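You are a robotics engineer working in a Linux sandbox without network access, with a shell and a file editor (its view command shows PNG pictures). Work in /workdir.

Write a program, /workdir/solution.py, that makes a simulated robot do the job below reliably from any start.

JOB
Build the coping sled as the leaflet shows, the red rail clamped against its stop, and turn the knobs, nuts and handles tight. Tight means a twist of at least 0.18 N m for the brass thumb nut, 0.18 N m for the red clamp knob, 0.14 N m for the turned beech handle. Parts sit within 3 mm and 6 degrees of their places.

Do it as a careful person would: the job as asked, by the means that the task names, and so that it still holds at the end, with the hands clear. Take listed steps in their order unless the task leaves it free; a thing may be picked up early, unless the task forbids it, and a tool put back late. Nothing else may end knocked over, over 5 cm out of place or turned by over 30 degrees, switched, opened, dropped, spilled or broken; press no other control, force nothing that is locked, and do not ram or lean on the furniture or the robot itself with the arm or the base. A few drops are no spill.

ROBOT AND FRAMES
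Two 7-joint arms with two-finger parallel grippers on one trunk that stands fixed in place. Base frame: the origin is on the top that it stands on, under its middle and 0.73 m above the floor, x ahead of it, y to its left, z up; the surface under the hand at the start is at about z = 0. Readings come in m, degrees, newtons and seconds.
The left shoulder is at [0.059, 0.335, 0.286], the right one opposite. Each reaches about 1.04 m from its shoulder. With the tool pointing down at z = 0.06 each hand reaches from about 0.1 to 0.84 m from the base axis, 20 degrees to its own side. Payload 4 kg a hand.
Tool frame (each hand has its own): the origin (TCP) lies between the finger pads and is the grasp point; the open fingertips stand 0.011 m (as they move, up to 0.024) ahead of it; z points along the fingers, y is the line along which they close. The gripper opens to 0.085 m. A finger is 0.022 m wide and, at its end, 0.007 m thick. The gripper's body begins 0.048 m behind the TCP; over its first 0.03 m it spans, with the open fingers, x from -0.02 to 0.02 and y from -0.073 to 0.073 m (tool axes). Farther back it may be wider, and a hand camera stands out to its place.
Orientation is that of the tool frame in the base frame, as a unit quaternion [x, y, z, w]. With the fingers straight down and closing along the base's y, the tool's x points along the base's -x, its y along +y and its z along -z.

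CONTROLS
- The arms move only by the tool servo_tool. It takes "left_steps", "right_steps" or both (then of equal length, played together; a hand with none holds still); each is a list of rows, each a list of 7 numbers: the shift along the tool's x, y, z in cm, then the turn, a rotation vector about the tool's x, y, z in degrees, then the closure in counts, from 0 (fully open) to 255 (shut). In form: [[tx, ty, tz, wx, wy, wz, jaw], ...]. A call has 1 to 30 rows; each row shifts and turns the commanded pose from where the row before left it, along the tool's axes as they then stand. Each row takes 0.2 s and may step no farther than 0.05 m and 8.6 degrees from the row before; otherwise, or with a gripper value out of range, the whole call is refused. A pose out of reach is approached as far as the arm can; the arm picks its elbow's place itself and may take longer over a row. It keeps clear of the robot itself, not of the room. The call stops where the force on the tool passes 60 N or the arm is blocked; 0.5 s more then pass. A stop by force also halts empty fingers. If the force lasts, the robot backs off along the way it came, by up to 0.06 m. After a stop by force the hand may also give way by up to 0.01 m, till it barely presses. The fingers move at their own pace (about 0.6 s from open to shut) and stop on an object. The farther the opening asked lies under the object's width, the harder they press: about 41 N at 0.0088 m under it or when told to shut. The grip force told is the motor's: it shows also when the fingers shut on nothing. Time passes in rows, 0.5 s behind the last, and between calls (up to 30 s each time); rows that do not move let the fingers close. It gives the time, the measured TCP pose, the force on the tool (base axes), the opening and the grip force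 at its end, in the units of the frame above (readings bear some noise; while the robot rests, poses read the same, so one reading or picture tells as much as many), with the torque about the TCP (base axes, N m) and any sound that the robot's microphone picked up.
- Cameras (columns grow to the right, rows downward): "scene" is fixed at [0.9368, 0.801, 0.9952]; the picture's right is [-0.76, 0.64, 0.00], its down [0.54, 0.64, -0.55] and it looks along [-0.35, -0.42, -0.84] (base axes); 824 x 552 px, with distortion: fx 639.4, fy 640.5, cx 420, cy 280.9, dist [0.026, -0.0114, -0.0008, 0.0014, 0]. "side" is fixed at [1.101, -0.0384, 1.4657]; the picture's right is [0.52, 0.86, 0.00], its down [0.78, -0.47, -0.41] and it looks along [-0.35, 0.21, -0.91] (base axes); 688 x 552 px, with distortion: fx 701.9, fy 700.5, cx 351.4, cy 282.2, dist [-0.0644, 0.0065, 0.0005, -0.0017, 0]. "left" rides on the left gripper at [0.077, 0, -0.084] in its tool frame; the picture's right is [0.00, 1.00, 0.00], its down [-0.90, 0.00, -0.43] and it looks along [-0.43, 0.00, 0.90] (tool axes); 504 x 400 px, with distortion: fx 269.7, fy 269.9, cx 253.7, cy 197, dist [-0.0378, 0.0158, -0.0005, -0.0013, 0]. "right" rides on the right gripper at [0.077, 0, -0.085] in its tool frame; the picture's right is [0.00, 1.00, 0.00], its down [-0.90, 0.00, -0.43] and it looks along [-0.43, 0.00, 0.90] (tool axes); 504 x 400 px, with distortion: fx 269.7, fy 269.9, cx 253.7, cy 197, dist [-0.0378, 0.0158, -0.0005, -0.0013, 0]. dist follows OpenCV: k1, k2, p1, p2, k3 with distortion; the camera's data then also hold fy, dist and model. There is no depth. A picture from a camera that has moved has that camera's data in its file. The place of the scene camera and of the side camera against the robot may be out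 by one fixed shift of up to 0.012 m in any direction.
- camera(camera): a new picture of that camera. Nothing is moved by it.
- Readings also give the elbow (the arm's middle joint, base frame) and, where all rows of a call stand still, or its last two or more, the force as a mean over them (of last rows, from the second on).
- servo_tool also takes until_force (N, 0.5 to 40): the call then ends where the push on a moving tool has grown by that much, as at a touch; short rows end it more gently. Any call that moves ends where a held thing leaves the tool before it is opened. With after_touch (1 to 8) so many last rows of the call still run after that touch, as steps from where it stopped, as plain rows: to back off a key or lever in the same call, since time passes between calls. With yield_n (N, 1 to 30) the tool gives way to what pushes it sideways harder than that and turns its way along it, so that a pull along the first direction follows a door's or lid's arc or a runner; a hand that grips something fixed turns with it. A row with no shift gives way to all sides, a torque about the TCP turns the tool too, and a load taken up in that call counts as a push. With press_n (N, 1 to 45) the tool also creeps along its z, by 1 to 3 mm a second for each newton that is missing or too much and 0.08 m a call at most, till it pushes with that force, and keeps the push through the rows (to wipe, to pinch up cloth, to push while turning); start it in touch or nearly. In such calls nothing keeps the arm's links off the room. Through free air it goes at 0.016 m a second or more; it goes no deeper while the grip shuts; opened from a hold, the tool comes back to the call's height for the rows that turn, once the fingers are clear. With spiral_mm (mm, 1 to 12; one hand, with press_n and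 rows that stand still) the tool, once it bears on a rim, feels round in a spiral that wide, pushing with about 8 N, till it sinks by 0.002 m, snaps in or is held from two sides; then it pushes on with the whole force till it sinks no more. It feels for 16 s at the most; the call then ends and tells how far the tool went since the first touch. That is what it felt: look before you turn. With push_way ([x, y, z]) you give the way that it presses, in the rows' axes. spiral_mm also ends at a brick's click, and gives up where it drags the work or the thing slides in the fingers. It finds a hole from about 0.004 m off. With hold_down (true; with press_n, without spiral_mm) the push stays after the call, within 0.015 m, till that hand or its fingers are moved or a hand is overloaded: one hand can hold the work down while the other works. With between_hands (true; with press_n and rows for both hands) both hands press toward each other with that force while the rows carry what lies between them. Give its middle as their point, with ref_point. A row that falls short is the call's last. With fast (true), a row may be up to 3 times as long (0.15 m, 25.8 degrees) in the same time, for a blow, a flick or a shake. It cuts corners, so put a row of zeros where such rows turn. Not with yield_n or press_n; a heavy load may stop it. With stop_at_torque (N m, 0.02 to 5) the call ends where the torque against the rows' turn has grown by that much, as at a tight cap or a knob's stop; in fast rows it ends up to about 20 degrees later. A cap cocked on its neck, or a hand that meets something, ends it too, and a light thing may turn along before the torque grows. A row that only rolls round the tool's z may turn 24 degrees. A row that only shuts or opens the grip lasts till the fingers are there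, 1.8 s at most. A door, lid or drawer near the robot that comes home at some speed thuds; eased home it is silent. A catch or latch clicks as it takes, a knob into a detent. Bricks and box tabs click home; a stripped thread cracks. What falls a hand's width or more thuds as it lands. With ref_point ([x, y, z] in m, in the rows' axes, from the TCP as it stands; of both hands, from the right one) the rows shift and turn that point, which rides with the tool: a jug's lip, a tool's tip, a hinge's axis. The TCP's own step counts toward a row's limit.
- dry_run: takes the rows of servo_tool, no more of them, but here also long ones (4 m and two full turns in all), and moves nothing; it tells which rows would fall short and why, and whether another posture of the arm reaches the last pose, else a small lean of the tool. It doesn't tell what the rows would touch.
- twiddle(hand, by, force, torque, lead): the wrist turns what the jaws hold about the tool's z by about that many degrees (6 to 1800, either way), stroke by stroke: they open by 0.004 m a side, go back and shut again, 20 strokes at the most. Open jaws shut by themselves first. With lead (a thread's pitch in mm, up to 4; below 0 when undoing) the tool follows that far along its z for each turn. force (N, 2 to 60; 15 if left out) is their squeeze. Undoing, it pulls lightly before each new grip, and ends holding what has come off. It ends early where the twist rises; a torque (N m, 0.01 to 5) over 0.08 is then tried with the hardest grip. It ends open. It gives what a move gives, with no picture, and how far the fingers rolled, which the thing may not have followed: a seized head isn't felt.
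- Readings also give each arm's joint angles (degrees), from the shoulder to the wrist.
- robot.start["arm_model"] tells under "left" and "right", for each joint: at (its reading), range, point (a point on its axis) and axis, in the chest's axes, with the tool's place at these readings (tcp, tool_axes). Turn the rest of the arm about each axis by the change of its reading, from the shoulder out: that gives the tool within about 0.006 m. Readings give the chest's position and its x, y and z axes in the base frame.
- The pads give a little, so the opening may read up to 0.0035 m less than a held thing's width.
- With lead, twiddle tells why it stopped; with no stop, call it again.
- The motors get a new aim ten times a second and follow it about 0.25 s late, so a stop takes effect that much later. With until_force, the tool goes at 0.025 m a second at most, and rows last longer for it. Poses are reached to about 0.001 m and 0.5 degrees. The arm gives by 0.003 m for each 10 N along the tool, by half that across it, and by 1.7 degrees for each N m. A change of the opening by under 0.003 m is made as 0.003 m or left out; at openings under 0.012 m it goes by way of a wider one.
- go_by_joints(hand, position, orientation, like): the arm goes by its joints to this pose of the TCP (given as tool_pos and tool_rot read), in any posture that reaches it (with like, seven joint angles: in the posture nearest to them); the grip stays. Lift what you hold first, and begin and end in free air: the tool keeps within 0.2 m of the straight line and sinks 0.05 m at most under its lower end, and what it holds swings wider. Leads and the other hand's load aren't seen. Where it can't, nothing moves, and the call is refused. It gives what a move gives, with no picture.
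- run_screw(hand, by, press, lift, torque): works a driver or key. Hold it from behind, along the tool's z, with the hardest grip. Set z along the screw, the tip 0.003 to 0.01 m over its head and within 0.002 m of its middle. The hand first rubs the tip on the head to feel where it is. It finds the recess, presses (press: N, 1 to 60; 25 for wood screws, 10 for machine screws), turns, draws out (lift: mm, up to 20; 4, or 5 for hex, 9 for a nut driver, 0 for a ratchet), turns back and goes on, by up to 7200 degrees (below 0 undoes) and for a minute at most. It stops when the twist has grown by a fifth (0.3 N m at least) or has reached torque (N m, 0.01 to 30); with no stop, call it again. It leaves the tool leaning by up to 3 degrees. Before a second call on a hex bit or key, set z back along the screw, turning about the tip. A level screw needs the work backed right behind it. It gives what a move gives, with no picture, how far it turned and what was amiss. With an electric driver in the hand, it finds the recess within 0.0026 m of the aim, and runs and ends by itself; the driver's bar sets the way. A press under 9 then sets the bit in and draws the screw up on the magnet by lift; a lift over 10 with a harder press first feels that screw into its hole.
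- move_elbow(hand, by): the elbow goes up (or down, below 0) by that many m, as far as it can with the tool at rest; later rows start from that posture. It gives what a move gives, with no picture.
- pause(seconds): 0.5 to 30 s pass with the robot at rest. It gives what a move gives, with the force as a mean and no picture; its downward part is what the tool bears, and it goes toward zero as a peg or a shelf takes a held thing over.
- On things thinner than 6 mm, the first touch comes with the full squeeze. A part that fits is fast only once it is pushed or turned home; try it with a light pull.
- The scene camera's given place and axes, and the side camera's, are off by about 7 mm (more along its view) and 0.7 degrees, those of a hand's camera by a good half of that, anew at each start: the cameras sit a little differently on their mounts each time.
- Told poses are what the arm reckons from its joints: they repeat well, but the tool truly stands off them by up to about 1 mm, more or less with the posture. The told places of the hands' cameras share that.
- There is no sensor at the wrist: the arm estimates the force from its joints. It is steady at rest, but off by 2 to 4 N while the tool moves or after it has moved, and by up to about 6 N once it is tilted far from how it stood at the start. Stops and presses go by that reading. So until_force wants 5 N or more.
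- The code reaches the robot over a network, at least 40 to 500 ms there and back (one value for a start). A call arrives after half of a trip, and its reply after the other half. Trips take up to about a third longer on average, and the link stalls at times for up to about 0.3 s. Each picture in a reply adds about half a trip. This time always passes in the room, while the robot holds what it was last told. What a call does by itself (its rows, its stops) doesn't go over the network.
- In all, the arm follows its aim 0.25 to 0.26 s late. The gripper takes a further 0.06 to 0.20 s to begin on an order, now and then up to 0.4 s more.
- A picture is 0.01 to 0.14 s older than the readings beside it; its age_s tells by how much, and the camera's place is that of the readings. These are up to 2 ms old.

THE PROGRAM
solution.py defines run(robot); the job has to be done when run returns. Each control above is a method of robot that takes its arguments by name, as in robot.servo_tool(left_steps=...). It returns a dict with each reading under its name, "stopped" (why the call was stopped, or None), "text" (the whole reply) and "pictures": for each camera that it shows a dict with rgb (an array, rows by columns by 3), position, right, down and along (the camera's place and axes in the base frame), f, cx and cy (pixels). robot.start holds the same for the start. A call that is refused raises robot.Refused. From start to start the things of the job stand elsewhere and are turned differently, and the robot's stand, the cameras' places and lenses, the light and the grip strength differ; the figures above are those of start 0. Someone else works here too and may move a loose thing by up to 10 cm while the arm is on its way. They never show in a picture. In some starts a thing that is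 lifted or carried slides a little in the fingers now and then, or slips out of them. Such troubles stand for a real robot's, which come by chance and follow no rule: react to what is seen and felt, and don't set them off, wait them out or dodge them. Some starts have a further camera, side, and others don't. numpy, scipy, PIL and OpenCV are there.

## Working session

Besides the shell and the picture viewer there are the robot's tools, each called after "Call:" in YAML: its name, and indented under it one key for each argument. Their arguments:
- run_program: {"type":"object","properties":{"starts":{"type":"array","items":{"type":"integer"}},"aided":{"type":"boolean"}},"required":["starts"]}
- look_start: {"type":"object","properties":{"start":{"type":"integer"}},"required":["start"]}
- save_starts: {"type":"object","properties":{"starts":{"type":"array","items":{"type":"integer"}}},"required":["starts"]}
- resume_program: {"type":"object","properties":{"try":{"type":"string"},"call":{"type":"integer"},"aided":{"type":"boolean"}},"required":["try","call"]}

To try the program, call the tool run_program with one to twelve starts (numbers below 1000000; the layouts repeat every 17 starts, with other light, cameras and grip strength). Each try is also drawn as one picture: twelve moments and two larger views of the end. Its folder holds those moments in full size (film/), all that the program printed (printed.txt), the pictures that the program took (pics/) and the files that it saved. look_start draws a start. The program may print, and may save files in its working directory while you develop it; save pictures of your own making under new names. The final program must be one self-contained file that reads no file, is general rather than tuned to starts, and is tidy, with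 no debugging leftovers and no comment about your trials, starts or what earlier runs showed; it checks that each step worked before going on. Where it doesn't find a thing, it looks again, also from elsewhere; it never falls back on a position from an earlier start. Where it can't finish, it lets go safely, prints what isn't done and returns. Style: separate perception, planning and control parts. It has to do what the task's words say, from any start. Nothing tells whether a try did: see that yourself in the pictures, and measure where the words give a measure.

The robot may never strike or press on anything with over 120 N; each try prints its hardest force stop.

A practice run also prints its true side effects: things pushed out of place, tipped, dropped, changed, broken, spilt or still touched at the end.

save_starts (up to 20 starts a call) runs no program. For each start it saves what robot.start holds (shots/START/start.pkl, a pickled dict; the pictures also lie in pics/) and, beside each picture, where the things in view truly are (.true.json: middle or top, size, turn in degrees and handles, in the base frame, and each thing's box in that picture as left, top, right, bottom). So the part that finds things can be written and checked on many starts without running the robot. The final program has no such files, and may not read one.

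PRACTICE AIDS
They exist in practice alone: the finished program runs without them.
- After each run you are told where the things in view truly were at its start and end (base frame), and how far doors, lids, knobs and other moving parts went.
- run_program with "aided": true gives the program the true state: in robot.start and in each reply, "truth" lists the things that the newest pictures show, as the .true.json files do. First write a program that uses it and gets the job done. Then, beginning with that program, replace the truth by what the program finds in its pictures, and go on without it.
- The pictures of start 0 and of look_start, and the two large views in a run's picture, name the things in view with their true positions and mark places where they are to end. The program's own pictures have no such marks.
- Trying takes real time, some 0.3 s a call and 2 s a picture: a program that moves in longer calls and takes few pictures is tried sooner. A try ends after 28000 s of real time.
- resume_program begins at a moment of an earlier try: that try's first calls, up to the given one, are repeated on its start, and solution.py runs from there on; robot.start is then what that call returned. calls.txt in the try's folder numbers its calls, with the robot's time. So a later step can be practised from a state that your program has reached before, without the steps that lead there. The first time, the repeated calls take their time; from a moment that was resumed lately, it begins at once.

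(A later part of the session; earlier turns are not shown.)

View /tmp/m.png

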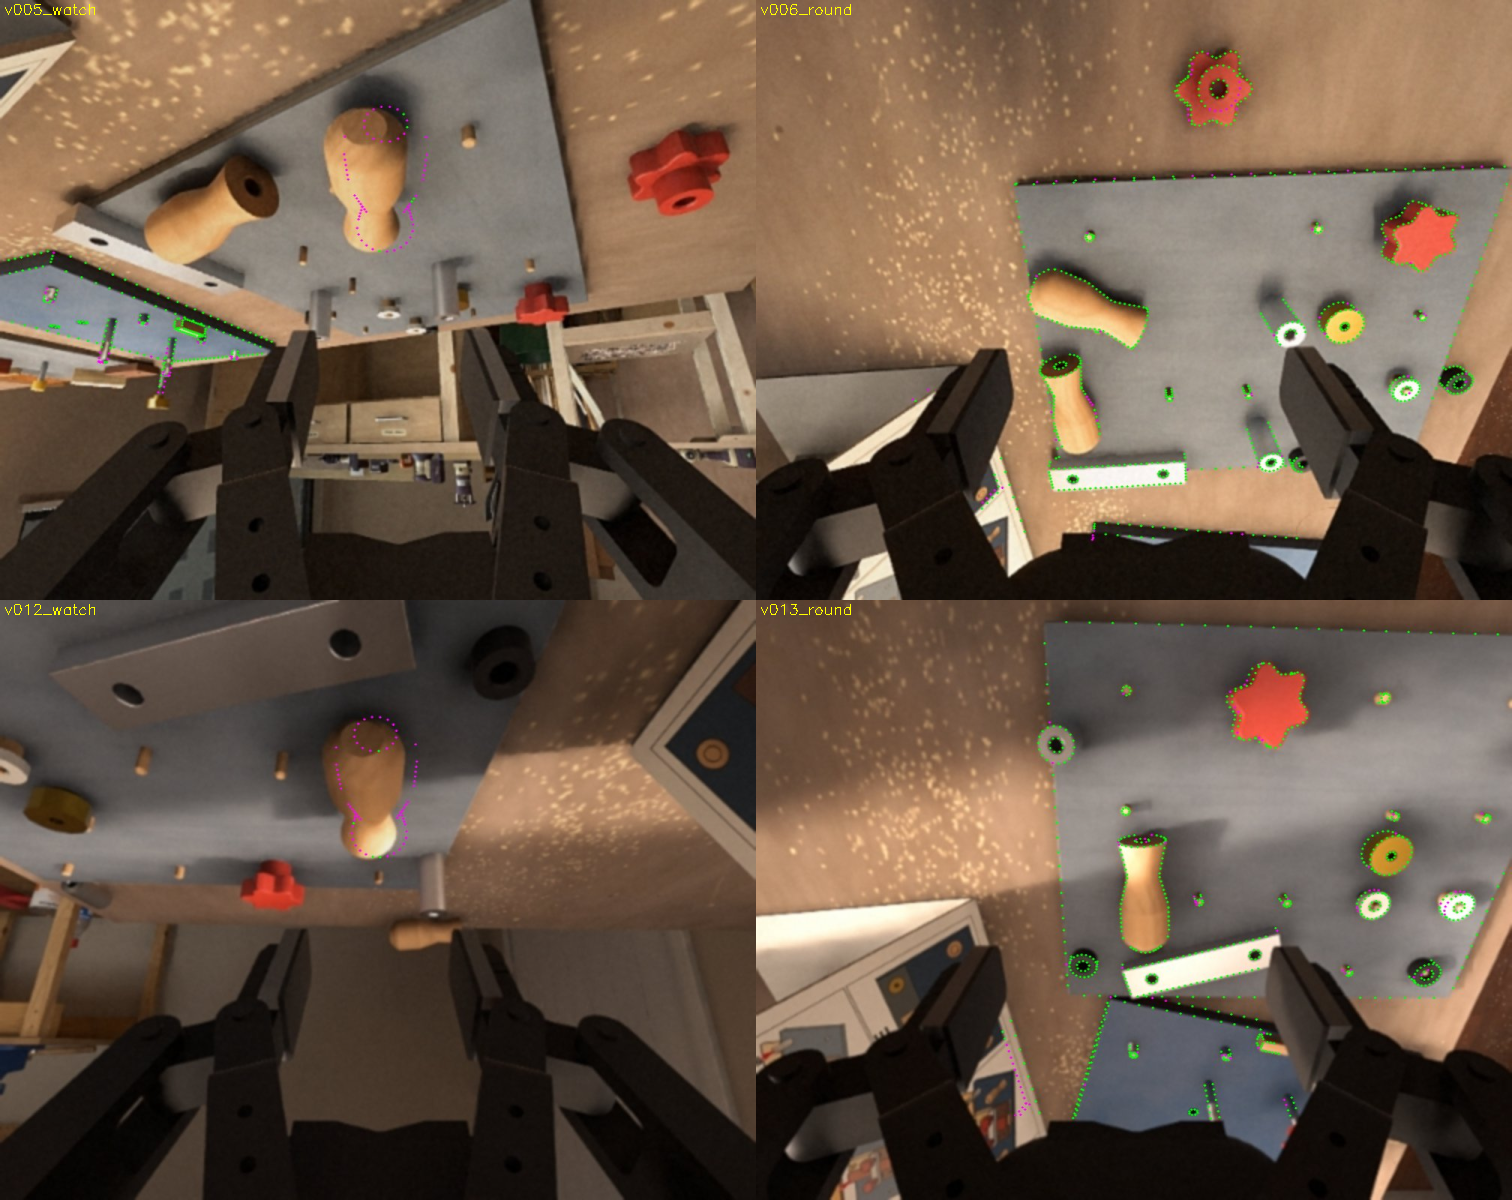

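```bash
cd /workdir; sed -n '60,66p' runs/014_start0/calls.txt | cut -c1-300; cat src/32_grips.py src/34_plans.py src/30_routes.py src/12_hand.py
```

```text
60 149.4 s servo_tool
61 155.3 s servo_tool
62 159.5 s servo_tool
63 165.1 s servo_tool
64 169.2 s servo_tool
65 175.2 s servo_tool
66 181.9 s servo_tool


MOST_TILT, MOST_SLOPE = 63, 24  # degrees: of the fingers from upright, of the line between them from level
MOST_CROSSING = 0.65  # how far a hand may go from its shoulder toward the other arm's side
TAKE_ROOM = ((0.008, 4, 0.0), (0.005, 2, 0.3), (0.003, 1, 0.9))  # gap beside each pad, margin round it (mm), cost
LEAVE_ROOM = ((0.004, 4, 0.0), (0.003, 2, 0.3), (0.002, 1, 0.9))


@dataclass
class Goal:
    """Where a part may be set down: any of these poses, each at its cost."""
    poses: Pose
    drop: float = 0.0
    costs: np.ndarray = 0.0
    place: Place = None  # none for a rest on the way
    base: Pose = None  # where the sled's base stood when the poses were worked out

    @property
    def screwed(self):
        return bool(self.place and self.place.pitch)


@dataclass
class Move:
    """One taking and setting down of a part."""
    cost: float
    hand: str
    part: Thing
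    start: Pose  # the part's pose
    grip: Pose  # the tool's pose in the part's frame
    width: float
    take_gap: float
    goal: Goal
    end: Pose
    leave_gap: float
    drop: float


def alike(kind, pose):
    """The poses in which a part fills the same space as in this one."""
    if kind.lobes == 24 and 5 < pose.tilt < 175:
        pose = pose.turned(UP, signed_angle(pose.R[:, 0], np.cross(UP, pose.axis), pose.axis))
    ends = [pose, pose.turned(EAST, 180)] if kind.either_way_up else [pose]
    return stacked([end.turned(UP, 360 * k / kind.lobes) for end in ends for k in range(kind.lobes)])


def width_across(kind, across):
    return round(np.ptp(kind.shape.corners[:, across]), 4)


@functools.lru_cache(None)
def grips(name, across, lean):
    """Ways to pinch a part across one of its axes with the fingers leaning so far: its width there, and the tool's
    poses in the part's frame with their costs."""
    frame, width = swing(NORTH, np.eye(3)[across]), width_across(KINDS[name], across)
    corners = KINDS[name].shape.corners @ frame
    sides = [corners[side * corners[:, 1] > width / 2 - 0.0004] for side in (-1, 1)]
    left, _, low = np.max([side.min(0) for side in sides], axis=0)
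    right, _, high = np.min([side.max(0) for side in sides], axis=0)
    face = np.array(list(itertools.product(np.linspace(left, right, int((right - left) / 0.003) + 1), [0],
                                           np.linspace(low, high, 12))))
    step, count = (0.006, min(int(right / 0.006), 9)) if right > 0.015 else (0.0025, 5)
    tips = np.array(list(itertools.product(step * np.arange(-count, count + 1), [0],
                                           np.arange(max(low - 0.009, high - 0.03), high + 0.008, 0.00125))))
    R = turn(NORTH, lean) @ turn(EAST, 180)
    sideways, _, ahead = np.moveaxis((face - tips[:, None]) @ R, -1, 0)
    covered = (np.min([PAD[0] / 2 - np.abs(sideways), -ahead, ahead + PAD[2]], axis=0) / 0.002).clip(0, 1) + 1e-9
    hold = covered.mean(1) * (high - low) * max((right - left) / PAD[0], 1)
    ideal = min(high - low, 0.014)
    aside, depth, middle = ((covered * value).sum(1) / covered.sum(1) for value in (sideways, -ahead, face[:, 0]))
    costs = 1.5 * (1 - hold / ideal).clip(0) + 20 * np.abs(aside) + 8 * depth + 150 * middle ** 2
    firm = hold > max(0.35 * ideal, 0.002)
    places = (tips[firm] - fingertip(width) * R[:, 2]) @ frame.T
    return width, Pose(np.tile(frame @ R, (len(places), 1, 1)), places), costs[firm]


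def needed_lift(relief, tools, width, margin):
    """For tool poses that differ by small shifts: how far each has to rise for the hand to clear the things."""
    lift = np.full(len(tools.t), -1.0)
    low, high = tools.t.min(0), tools.t.max(0)
    spread = 30 * int(np.ceil(((high - low)[:2].max() / 2 / MM + 10) / 30))
    for points, more in hand_points(round(width, 4)):
        points, gap = points @ tools.R[0].T, (1 + more) * MM
        points = points[relief.height(points + (low + high) / 2, spread) + gap > points[:, 2] + low[2]]
        if len(points):
            lift = np.maximum(lift, relief.lift(tools.t[:, None] + points, margin + more, gap))
    return lift


def arm_costs(hand, tools, relief, tilt_weight, roll_room=0):
    """What it costs an arm to stand at each tool pose and to hover over it; infinite where it can't."""
    low, high = Posture(hand, tools), Posture(hand, raised(tools, 0.15))
    strain = np.max([low.strain(), high.strain(), low.strain(np.abs(low.roll) + roll_room)], axis=0)
    tilt, slope = 180 - tools.tilt, np.abs(90 - angle_between(tools.R[..., 1], UP))
    costs = strain ** 2 + tilt_weight * (tilt / 45) ** 2 + (slope / 25) ** 2 + np.abs(low.roll) / 1500
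    own_side = np.all([(spot[..., 1] - SHOULDERS[hand][1]) * np.sign(-SHOULDERS[hand][1]) < MOST_CROSSING
                       for spot in (tools.t, low.wrist)], axis=0)
    possible = own_side & (strain < 1) & (tilt < MOST_TILT) & (slope < MOST_SLOPE) & (low.lift(relief) < 0)
    return np.where(possible, costs, np.inf)


def best_ends(poses, pose_costs, tools, costs, width, reliefs, rooms, drop):
    """For each grip (a tool pose in the part's frame, with its cost so far): the cheapest of the part's poses in
    which the hand has room, as its cost, its index, the gap to open by and the height to let go at."""
    best = np.full((4, len(costs)), np.inf)
    shut_relief, open_relief = reliefs
    for index in np.argsort(pose_costs):
        for gap, margin, room_cost in rooms:
            cost = costs + pose_costs[index] + room_cost
            tried = np.flatnonzero((cost < best[0]) & (cost < best[0].min() + 1.2))
            if len(tried) and width + 2 * gap <= FULL_OPENING + 0.001:
                placed = poses[index] @ tools[tried]
                lift = np.maximum(needed_lift(shut_relief, placed, width, margin),
                                  needed_lift(open_relief, placed, width + 2 * gap, margin)).clip(0)
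                cost = np.where(lift <= drop, cost[tried] + 60 * lift, np.inf)
                better = cost < best[0, tried]
                best[:, tried[better]] = np.array(np.broadcast_arrays(cost, index, gap, lift))[:, better]
    return best


def best_move(thing, goal, around, with_it, limit=np.inf):
    """The cheapest way under the limit to take a part and set it at a goal, given the relief without and with it."""
    kind, starts, options = thing.kind, alike(thing.kind, thing.pose), []
    axes = [across for across in range(kind.lobes == 24, 3) if width_across(kind, across) < FULL_OPENING - 0.006]
    for across, lean in itertools.product(axes, [0] if goal.screwed else range(-180, 180, 15)):
        width, tools, costs = grips(thing.name, across, lean)
        costs = costs + 1.5 * (across == 2)
        if goal.screwed:
            on_axis = (np.hypot(*tools.t[:, :2].T) < 1e-6) & (across == 1)
            tools, costs = tools[on_axis], costs[on_axis]
        for hand in SHOULDERS if len(costs) else ():
            typical = tools[costs.argmin()]
            taking = arm_costs(hand, starts @ typical, with_it, 0.6)
            setting = arm_costs(hand, goal.poses @ typical, around, 1.0, 100 * goal.screwed) + goal.costs
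            options.append((costs.min() + taking.min() + setting.min(), hand, width, tools, costs, taking, setting))
    found = None
    for least, hand, width, tools, costs, taking, setting in sorted(options, key=lambda option: option[0]):
        if least >= limit:
            break
        take = best_ends(starts, taking, tools, costs, width, (around, with_it), TAKE_ROOM, 0)
        leave = best_ends(goal.poses, setting, tools, take[0], width, (around, around), LEAVE_ROOM, goal.drop)
        for k in np.argsort(leave[0])[:20]:
            if leave[0, k] < limit:
                start, end = starts[int(take[1, k])], goal.poses[int(leave[1, k])]
                if np.isfinite(arm_costs(hand, stacked([start, end]) @ tools[k], around, 0)).all():
                    limit = leave[0, k]
                    found = Move(limit, hand, thing, start, tools[k], width, take[2, k], goal, end, *leave[2:, k])
    return found


def place_goal(place, base):
    kind = KINDS[place.name]
    count = 24 if kind.form == "round" else 2
    poses = stacked([(base.pose @ place.pose).turned(UP, 360 * k / count) for k in range(count)])
    return Goal(poses, place.drop * MM, place=place, base=base.pose)


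def free_spots(thing, scene, relief, away):
    """A few flat, roomy spots within both the mats' span and the left arm's reach, and their costs."""
    mats = np.vstack([mat.corners for mat in scene.named("pin mat", "block mat")])
    xs = np.arange(mats[:, 0].min() + 0.03, mats[:, 0].max() - 0.05, 0.008)
    ys = np.arange(mats[:, 1].min(), mats[:, 1].max() + 0.06, 0.008)
    spots = np.array(list(itertools.product(xs, ys, [0.0])))
    spots[:, 2] = relief.height(spots)
    distance = np.linalg.norm(spots - thing.pose.t, axis=1)
    costs = sum(8 * (relief.height(spots, margin) - spots[:, 2]).clip(0, 0.03) for margin in (30, 45, 60, 90))
    costs = costs + 1.5 * distance + 3 * (0.5 - spots[:, 0]).clip(0) + 8 * (spots[:, 0] - 0.62).clip(0)
    costs += 30 * (np.linalg.norm((spots - SHOULDERS["left"])[:, :2], axis=1) - 0.64).clip(0)
    usable = (spots[:, 2] < (MAT_TOP + 0.5) * MM) & (distance > away)
    return spots[usable], costs[usable]


def rest_goal(thing, tilt, scene, relief, away=0.0):
    """Poses in which a part can be set down at a tilt on free ground, to be taken anew."""
    kind = thing.kind
    spins = (0, 90, 180, 270) if 0 < tilt < 180 else (0,)
    turns = [turn(UP, yaw) @ turn(NORTH, tilt) @ turn(UP, spin) for yaw in range(0, 360, 30) for spin in spins]
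    spots, spot_costs = free_spots(thing, scene, relief, away)
    footprint = np.vstack([kind.shape.skin, kind.shape.skin + 0.008 * unit(kind.shape.skin)])
    poses, costs, chosen = [], [], []
    for k in np.argsort(spot_costs):
        if len(chosen) < 4 and all(np.linalg.norm(spots[k] - other) > 0.04 for other in chosen):
            level = [R for R in turns if np.ptp(relief.height(spots[k] + footprint @ R.T)) < 0.0005]
            chosen += [spots[k]] * (len(level) > len(turns) / 4)
            poses += [Pose(R, spots[k] - UP * (kind.shape.corners @ R[2]).min()) for R in level]
            costs += [spot_costs[k]] * len(level)
    poses = stacked(poses)
    if tilt == 0:
        return Goal(poses, 0.001, np.array(costs))
    from_top = Pose([turn(UP, heading(axis)) @ turn(NORTH, 225) for axis in poses.axis], poses.t)
    return Goal(poses, 0.011, costs + 2 * arm_costs("left", from_top, relief, 0))


def plan_for(thing, place, scene, limit):
    """The next move that brings a part toward its place: straight there, or to a rest from which that is easier."""
    around, with_it, kind = scene.relief(thing), scene.relief(), thing.kind
    found = None
    if not place.pitch or thing.pose.tilt < 8:
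        found = best_move(thing, place_goal(place, scene.base), around, with_it, limit)
    rests = [(0, 1.5)] if thing.name != "peg" else []
    rests += [(tilt, 6.0) for tilt in {kind.lying, 90} if kind.form == "round"]
    for tilt, still_to_do in rests:
        still_to_do += thing.rests * (abs(thing.pose.tilt - tilt) < 35)
        limit = found.cost if found else limit
        if still_to_do + 0.5 < limit:
            goal = rest_goal(thing, tilt, scene, around)
            found = best_move(thing, replace(goal, costs=goal.costs + still_to_do), around, with_it, limit) or found
    return found


def plan_hold(part, place, scene):
    """The move that takes hold of a part on its thread, to screw it on from there."""
    goal = Goal(alike(part.kind, part.pose), place=place, base=scene.base.pose)
    move = best_move(part, goal, scene.relief(part), scene.relief())
    return move and replace(move, start=move.end)


def plan_clearing(parts, scene):
    """The move that takes the nearest thing that can be taken away from around some parts."""
    def gap(thing):
        return min(part.distance(thing.pose(thing.shape.skin)).min() for part in parts)

    for thing in sorted((thing for thing in scene.loose if thing not in parts), key=gap):
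        if gap(thing) < 0.05 and thing.rests < 3:
            around = scene.relief(thing)
            for tilt in (0, thing.kind.lying) if thing.name != "peg" else (thing.kind.lying,):
                move = best_move(thing, rest_goal(thing, tilt, scene, around, 0.1), around, scene.relief())
                if move:
                    return move
    return None


def plan(place, scene):
    """The best next move toward filling a place, if there is any."""
    parts, found = [part for part in scene.loose if part.name == place.name], None
    for part in parts:
        found = plan_for(part, place, scene, found.cost if found else np.inf) or found
    return found or parts and plan_clearing(parts, scene)


def looks_at(spot, hand):
    """Upright tool poses from which a hand's camera sees a spot from different sides."""
    spot = np.r_[np.clip(spot[0], 0.46, 0.66), spot[1], 0]
    poses = [pointing_down(spot + turn(UP, yaw) @ (aside, 0, 0.17), yaw)
             for yaw, aside in ((90, 0.04), (0, 0.01), (-90, 0.04), (180, -0.03))]
    return [pose for pose in poses if Posture(hand, pose).strain() < 0.95 and pose.t[0] > BENCH_AREA[0][0] + 0.1]


# ======================================================================================================================
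# Planning
# ======================================================================================================================

SHOULDERS = {"left": np.array([0.06, 0.33, 0.286]), "right": np.array([0.06, -0.33, 0.286])}
UPPER_ARM, FOREARM, WRIST = 0.4208, 0.3143, 0.3095
ROLL_LIMIT = 155  # degrees that the last joint may be planned to turn either way
ROW_SHIFT, ROW_TURN = 0.045, 8.3  # the longest step of a row
CARRY_HEIGHT = 0.095  # over every part that stands on a mat


class Posture:
    """How an arm stands, elbow up, for a tool pose or an array of them."""

    def __init__(self, hand, tool):
        self.shoulder, self.tool, self.wrist = SHOULDERS[hand], tool, tool.t - WRIST * tool.axis
        self.reach = np.linalg.norm(self.wrist - self.shoulder, axis=-1)
        along = unit(self.wrist - self.shoulder)
        side = unit(np.cross(UP, along))
        cosine = ((UPPER_ARM ** 2 + self.reach ** 2 - FOREARM ** 2) / (2 * UPPER_ARM * self.reach)).clip(-1, 1)[..., None]
        self.elbow = self.shoulder + UPPER_ARM * (cosine * along + np.sqrt(1 - cosine ** 2) * np.cross(along, side))
        forearm = unit(self.wrist - self.elbow)
        hinge = unit(np.cross(forearm, tool.axis))
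        self.twist = signed_angle(side, hinge, forearm)
        self.bend = angle_between(forearm, tool.axis)
        self.roll = signed_angle(hinge, tool.R[..., 1] * -1, tool.axis)

    def strain(self, roll=None):
        """0 for an easy posture, 1 at the limit of reach or of a joint."""
        roll = self.roll if roll is None else roll
        return np.max([(self.reach - 0.67) / 0.053, (0.34 - self.reach) / 0.08, (25 - self.bend) / 13,
                       (self.bend - 97) / 15, (np.abs(self.twist) - 70) / 50,
                       (np.abs(roll) - ROLL_LIMIT + 40) / 40], axis=0).clip(0)

    def lift(self, relief):
        """How far the arm's links have to rise to clear the things."""
        joints = (self.tool.t - 0.25 * self.tool.axis, self.wrist, self.elbow, self.shoulder)
        points = np.concatenate([np.linspace(a, b, 8, axis=-2) for a, b in zip(joints, joints[1:])], axis=-2)
        return (relief.ball_height(points, 7) - points[..., 2]).max(-1)


def sweep(start, end, full_turns=0, shift=ROW_SHIFT):
    """Poses a row apart along a straight line, the tool's axis swinging the shortest way while it rolls."""
    tipped = swing(start.axis, end.axis)
    tip = Rotation.from_matrix(tipped).as_rotvec()
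    roll = np.radians(heading((tipped @ start.R).T @ end.R[:, 0]) + 360 * full_turns)
    rows = max(np.linalg.norm(end.t - start.t) / shift, np.degrees(np.hypot(np.linalg.norm(tip), roll)) / ROW_TURN)
    shares = np.linspace(0, 1, int(rows) + 2)[1:, None]
    return Pose(Rotation.from_rotvec(shares * tip).as_matrix() @ start.R @
                Rotation.from_rotvec(shares * roll * UP).as_matrix(), start.t + shares * (end.t - start.t))


def path_strain(hand, path, roll):
    posture = Posture(hand, path)
    return posture.strain(np.unwrap(np.r_[roll, posture.roll], period=360)[1:]).max()


def route(hand, start, end, roll):
    """The easiest way between two tool poses for an arm whose last joint stands at roll: straight, or by way of an
    upright pose."""
    middle = (start.t + end.t) / 2
    upright = pointing_down(middle, heading(middle - SHOULDERS[hand]))
    paths = [sweep(start, end, turns) for turns in (0, -1, 1)]
    paths += [stacked([sweep(start, upright, first), sweep(upright, end, second)])
              for first, second in itertools.product((0, -1, 1), repeat=2)]
    return min(paths, key=lambda path: max(path_strain(hand, path, roll), 0.8) + 0.005 * len(path.t))


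def clear_heights(hand, path, relief, load):
    """How high the TCP has to be at each pose for the hand, the arm and the load to pass over everything."""
    points = np.vstack([group[::3] for group, _ in hand_points(0.06)] + ([load.pose(load.shape.skin)] if load else []))
    points = points @ path.R.swapaxes(-1, -2) + path.t[:, None]
    lift = np.max([relief.lift(points, 25, 0.012), CARRY_HEIGHT - points[..., 2].min(-1),
                   Posture(hand, path).lift(relief)], axis=0)
    return path.t[:, 2] + lift


def raised(pose, height):
    """The pose, lifted to this height if it is lower."""
    return pose.shifted(np.maximum(height - pose.t[..., 2], 0)[..., None] * UP)


def flight(hand, start, end, roll, relief, load):
    """Poses from over the start to over the end, as low as is clear of everything."""
    start, end = raised(start, 0.11), raised(end, 0.11)
    path = stacked([start, route(hand, start, end, roll)])
    return raised(path, ndimage.maximum_filter1d(clear_heights(hand, path, relief, load), 3))


FULL_OPENING = 0.0851
PAD = np.array([0.0219, 0.0067, 0.0374])  # a finger pad's size along the tool's x, y and z


def fingertip(width):
    """How far the fingertips stand ahead of the TCP at this opening."""
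    return 0.0111 + np.sqrt(0.0575 ** 2 - (0.037 - (FULL_OPENING - width) / 2) ** 2) - 0.044


@functools.lru_cache(64)
def finger_shape(width):
    """In the tool's frame: the two pads, their backs, the inner and the outer links, and the palm."""
    inner, tip, pad = width / 2 / MM, fingertip(width) / MM, PAD / MM
    shape = Shape(spacing=2.0)
    for side in (-1, 1):
        shape.box(pad, (0, side * (inner + pad[1] / 2), tip - pad[2] / 2))
    back = [(inner + 7, tip - 1), (inner + 12, tip - 10), (inner + 15, tip - 38), (inner + 7, tip - 38)]
    inner_link = [(inner + 2, tip - 40), (inner + 13, tip - 40), (inner + 16, tip - 50), (20, -82), (6, -80)]
    outer_link = [(inner + 13, tip - 40), (inner + 30, tip - 47), (inner + 33, tip - 56), (62, -68), (70, -90),
                  (20, -85)]
    for section, half in ((back, 7.5), (inner_link, 19.5), (outer_link, 14)):
        for side in (-1, 1):
            shape.add_solid([(x, side * y, z) for y, z in section for x in (-half, half)])
    return shape.add_block((-31, 31), (-38, 38), (-64, -100))


def wrist_shape():
    """In the tool's frame: the hand behind its fingers, with both cameras' housings."""
    shape = Shape().cylinder(40, -250, -92).add_block((-20, 20), (-20, 20), (-47, -70))
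    shape.add_block((-55, -30), (-19, 19), (-78, -124)).add_block((36, 75), (-47, 47), (-134, -172))
    return shape.add_block((60, 97), (-24, 24), (-78, -122)).add_block((36, 62), (-15, 15), (-102, -126))


@functools.lru_cache(64)
def hand_points(width):
    """Points on the fingers' ends, on their links and on the rest of the hand, each with the margin (mm) it adds."""
    solids = finger_shape(width).solids
    groups = ((solids[:4], 0.004, 0), (solids[4:], 0.007, 3), (wrist_shape().solids, 0.012, 6))
    return [(np.vstack([solid.surface(spacing) for solid in group]), margin) for group, spacing, margin in groups]
```

```bash
cd /workdir; cat src/24_search.py; cat src/00_head.py
```

```text
def best_views(views, thing, count):
    """The views that show a thing largest and most fully."""
    points = thing.pose(thing.shape.core)
    merit = [view.cells(view.project(points))[2].mean() ** 2 / np.linalg.norm(view.pose.t - thing.pose.t)
             for view in views]
    return [views[k] for k in np.argsort(merit)[::-1][:count] if merit[k] > 0.25 * max(merit) > 0]


def rough_scores(kind, poses, views, blur, rng):
    """How well each of many poses agrees with edges and colour in the views."""
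    core = kind.shape.core.astype(np.float32)
    edge_sum, edge_count, colour_sum, colour_count = np.zeros((4, len(poses.t)))
    for view in views:
        camera = view.pose
        turned = (camera.R.T @ poses.R).transpose(0, 2, 1).astype(np.float32)
        origin = camera.local(poses.t)[:, None].astype(np.float32)
        points, tangents, weight = kind.shape.sample(100, rng).outline(-(turned @ origin[:, 0, :, None])[..., 0])
        points, tangents = points @ turned + origin, tangents @ turned
        run = tangents[..., :2] * points[..., 2:] - points[..., :2] * tangents[..., 2:]
        direction = np.rint(np.arctan2(run[..., 1], run[..., 0]) * (EDGE_DIRECTIONS / np.pi)).astype(np.int32)
        rows, columns, shown = view.cells(view.pixels(points))
        distance = view.edge_distances[direction % EDGE_DIRECTIONS, rows, columns] / np.float32(4 * blur)
        edge_sum += (weight * shown / (1 + distance ** 2)).sum(1)
        edge_count += (weight * (0.3 + 0.7 * shown)).sum(1)
        rows, columns, shown = view.cells(view.pixels(core @ turned + origin))
        colour_sum += (view.colour(kind.colour)[rows, columns] * shown).sum(1) / 255
        colour_count += shown.sum(1)
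    colour_weight = 0.2 if kind.colour == "metal" else 0.25 * blur
    return edge_sum / (edge_count + 5) + colour_weight * colour_sum / (colour_count + 5)


def evolve(poses, score, spreads, blurs, rng, families=12, children=14):
    """The best few poses, best first, after the best of a crowd have bred for some generations."""
    for generation, blur in enumerate(blurs):
        scores = score(poses, blur)
        if generation == 0:
            best = np.argsort(-scores)[:families]
        else:
            best = scores.reshape(families, children).argmax(1) + np.arange(families) * children
        parents = poses[best[np.argsort(-scores[best])]]
        steps = rng.normal(size=(families, children, 6)) * blur @ spreads
        steps[:, 0] = 0
        poses = parents[np.repeat(np.arange(families), children)].nudged(steps.reshape(-1, 6))
    return [parents[k] for k in range(families)]


def resting_poses(kind, spot, ground, count, rng):
    """Random poses in which a thing might rest near a spot."""
    if kind.form == "round":
        tilt = rng.choice([0, 180, 90, kind.lying, -1], count, p=[0.2, 0.1, 0.2, 0.25, 0.25])
        tilt = np.where(tilt < 0, np.degrees(np.arccos(rng.uniform(-1, 1, count))), tilt)
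        spin = np.where(np.isin(tilt, (90, kind.lying)), 30, rng.uniform(0, 360, count))
    elif kind.form == "block":
        tilt = rng.choice([0, 90, -1], count, p=[0.6, 0.1, 0.3])
        spin = np.where(tilt == 90, 0, rng.uniform(0, 360, count))
        tilt = np.where(tilt < 0, rng.uniform(0, 25, count), tilt)
    else:
        tilt = spin = np.zeros(count)
    rotations = Rotation.from_euler("ZYZ", np.c_[rng.uniform(0, 360, count), tilt, spin], degrees=True).as_matrix()
    shifts = np.c_[spot[:2] + rng.normal(0, 0.002 + 0.12 * kind.shape.radius, (count, 2)), np.zeros(count)]
    if kind.form != "board":
        under = ground.height(shifts + rng.normal(0, 0.003, (count, 3)))
        shifts -= (rotations @ kind.shape.solids[0].centre) * (1, 1, 0)
        shifts[:, 2] = under - (kind.shape.corners @ rotations[:, 2].T).min(0)
        shifts[:, 2] += (rng.random(count) < 0.3) * rng.uniform(0, 0.012, count)
        shifts[:, 2] -= ~np.isin(tilt, (0, 90, 180)) * rng.random(count) * under.clip(0, 0.009)
    return Pose(rotations, shifts)


def same_pose(kind, a, b, shift, degrees):
    axis = 2 if kind.form == "round" else 1
    apart = angle_between(a.R[:, axis], b.R[:, axis])
    if kind.either_way_up:
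        apart = min(apart, 180 - apart)
    return np.linalg.norm(a.t - b.t) < shift and apart < degrees


def neighbours(thing, things):
    return [other for other in things if other is not thing and
            np.linalg.norm(other.pose.t - thing.pose.t) < other.shape.radius + thing.shape.radius + 0.06]


def find_near(name, spot, views, known, ground, rng, effort=1):
    """The best fitting pose of a kind of thing near a spot: a crowd of poses evolves, and its best are fitted."""
    kind = KINDS[name]
    guess = Thing(name, kind.shape, Pose(t=spot))
    views, others, size = best_views(views, guess, 5), neighbours(guess, known), kind.shape.radius
    if len(views) < 2:
        return guess
    free = np.array([0, 0, 1, 1, 1, 0] if kind.form == "board" else [0.6, 0.6, 1, 1, 1, 0.7])
    crowd = evolve(resting_poses(kind, spot, ground, 900 * effort, rng),
                   lambda poses, blur: rough_scores(kind, poses, views, blur, rng),
                   np.diag(free * 0.0005 * np.repeat([1 / size, 1], 3)),
                   (8, 8, 5, 4, 3, 2, 2, 1.5) if size > 0.055 else (4, 3, 3, 2, 2, 1.5, 1.5), rng, 12 * effort)
    starts = []
    for pose in crowd:
        if len(starts) < 2 + effort and not any(same_pose(kind, pose, other, 0.004, 20) for other in starts):
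            starts.append(pose)
    if kind.form == "board":
        starts += [starts[0].turned(UP, yaw) for yaw in (90, 180, 270)]
    found = [fit(guess.at(pose), views, others, on_bench(pose) if kind.form == "board" else None,
                 (8, 5, 3, 2, 1.5) if size > 0.055 else (3, 2, 2, 1.5)) for pose in starts]
    best = max(found, key=lambda thing: judge(thing, views, others))
    if kind.form == "round" and not kind.either_way_up:
        centre = kind.shape.solids[0].centre * (name != "handle")
        flipped = fit(best.at(best.pose @ Pose(turn(EAST, 180), 2 * centre)), views, others, None, (3, 2, 2, 1.5))
        best = max((best, flipped), key=lambda thing: judge(thing, views, others))
    if kind.either_way_up and best.pose.tilt > 90:
        best.pose = best.pose.turned(NORTH, 180)
    return best


def find_level(guess, shifts, degrees, views, others, rng):
    """A board by its outline alone, anywhere within so far (along x and y) and so many degrees of a guess."""
    steps = rng.uniform(-1, 1, (6000, 6)) * (0, 0, np.radians(degrees), *shifts, 0)
    crowd = evolve(guess.pose.nudged(steps), lambda poses, blur: rough_scores(guess.kind, poses, views, blur, rng),
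                   np.diag([0, 0, 0.004, 0.0015, 0.0015, 0]), (6, 5, 4, 4, 3, 3, 2, 2, 1.5), rng, 30, 20)
    found = [fit(guess.at(pose), views, others, on_bench(pose)) for pose in [guess.pose] + crowd[:5]]
    return max(found, key=lambda thing: judge(thing, views, others))


def likely_spots(name, views, known, ground, area, by_colour):
    """Places in the area where the views agree on the thing's colour, or on edges, that no known thing explains."""
    kind = KINDS[name]
    step = 0.006 if kind.form == "board" else 0.003
    grid = np.stack(np.meshgrid(np.arange(*area[0], step), np.arange(*area[1], step), [0.0], indexing="ij"), -1)[:, :, 0]
    extent = np.ptp(kind.shape.solids[0].corners, axis=0)
    heights = {0.008} if kind.form == "board" else {min(extent) / 2, kind.height / 2 + kind.shape.solids[0].centre[2]}
    if name in ("washer", "visor", "pillar"):
        heights.add(kind.height + 0.008 * (name != "pillar"))
    floor = ground.height(grid)
    points = grid + (floor + np.array(sorted(heights))[:, None, None])[..., None] * UP
    total, seen = np.zeros((2,) + points.shape[:-1])
    for view in views:
        explained = np.zeros(view.size, bool)
        for thing in known:
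            plate = thing.kind.form == "board" and thing.name != "leaflet" and kind.form != "board"
            explained |= view.silhouette(thing.pose, thing.shape.solids[int(plate):], 2)
        signs = view.colour(kind.colour) / 255 if by_colour else view.edge_distances.min(0) < 14
        rows, columns, shown = view.cells(view.project(points))
        weight = (shown & ~explained[rows, columns]) * 0.08 / ((points - view.pose.t) ** 2).sum(-1)
        total += weight * signs[rows, columns]
        seen += weight
    blur = 0.28 * np.sqrt(extent[0] * extent[1]) / step
    merit = np.max([cv2.GaussianBlur(share, (0, 0), blur) for share in total / (seen + 0.7)], axis=0)
    peaks = np.argwhere((merit == ndimage.maximum_filter(merit, 7)) & (merit > 0.03))
    return [grid[cell] + UP * (floor[cell] + 0.012) for cell in sorted(map(tuple, peaks), key=lambda c: -merit[c])]


def promising(name, spots, views, ground, rng):
    """The spots in the order of a quick trial of poses at each."""
    kind = KINDS[name]

    def trial(spot):
        close = best_views(views, Thing(name, kind.shape, Pose(t=spot)), 4)
        return rough_scores(kind, resting_poses(kind, spot, ground, 400, rng), close, 2.5, rng).max()

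    return sorted(spots, key=trial, reverse=True)


def overlaps(thing, other):
    """Whether two finds claim the same space."""
    return any((b.distance(a.pose(a.shape.core)) < 0).mean() > 0.25 for a, b in ((thing, other), (other, thing)))


def find_all(name, wanted, views, known, ground, area, rng, thorough):
    """Up to so many things of one kind in the area, besides the known ones. Only a thorough search gives weak finds."""
    kind, found = KINDS[name], []
    spots = likely_spots(name, views, known, ground, area, True)[:12 if thorough else wanted + 3]
    if thorough:
        spots += likely_spots(name, views, known, ground, area, False)[:30]
        spots = promising(name, spots, views, ground, rng)[:wanted + 5]
    for spot in spots:
        clear = [thing for thing in found if thing.score > kind.clear_score]
        if len(clear) >= wanted:
            break
        if any(thing.distance(spot[None])[0] < 0.004 for thing in clear):
            continue
        thing = find_near(name, spot, views, known, ground, rng, 2 if thorough else 1)
        if thing.score > kind.clear_score - 0.15 * thorough and not any(overlaps(thing, other) for other in known):
            if all(thing.score > other.score for other in found if overlaps(thing, other)):
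                found = [other for other in found if not overlaps(thing, other)] + [thing]
    return sorted(found, key=lambda thing: -thing.score)[:wanted]


def find_boards(views, area, rng):
    """The base and the two mats, each at the likeliest of the places that have its colour."""
    boards, bench = [], Relief([])
    for name in ("base", "pin mat", "block mat"):
        found = [find_near(name, spot, views, boards, bench, rng)
                 for spot in likely_spots(name, views, boards, bench, area, True)[:3]]
        found = [thing for thing in found if thing.score > 0.2 and not any(overlaps(thing, b) for b in boards)]
        boards += sorted(found, key=lambda thing: -thing.score)[:1]
    return boards
"""Builds the coping sled of the leaflet with two arms and their hand cameras.

The file has five parts: geometry (shapes of the kit and of the hand), perception (where things are),
planning (how to take and set them), control (how the arms move and feel) and the job itself.
Lengths are in metres unless a name or a comment says otherwise; shapes are drawn in millimetres.
"""
import collections
import contextlib
import functools
import itertools
from dataclasses import dataclass, field, replace

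import cv2
import numpy as np
from scipy import ndimage
from scipy.spatial import ConvexHull
from scipy.spatial.transform import Rotation
```

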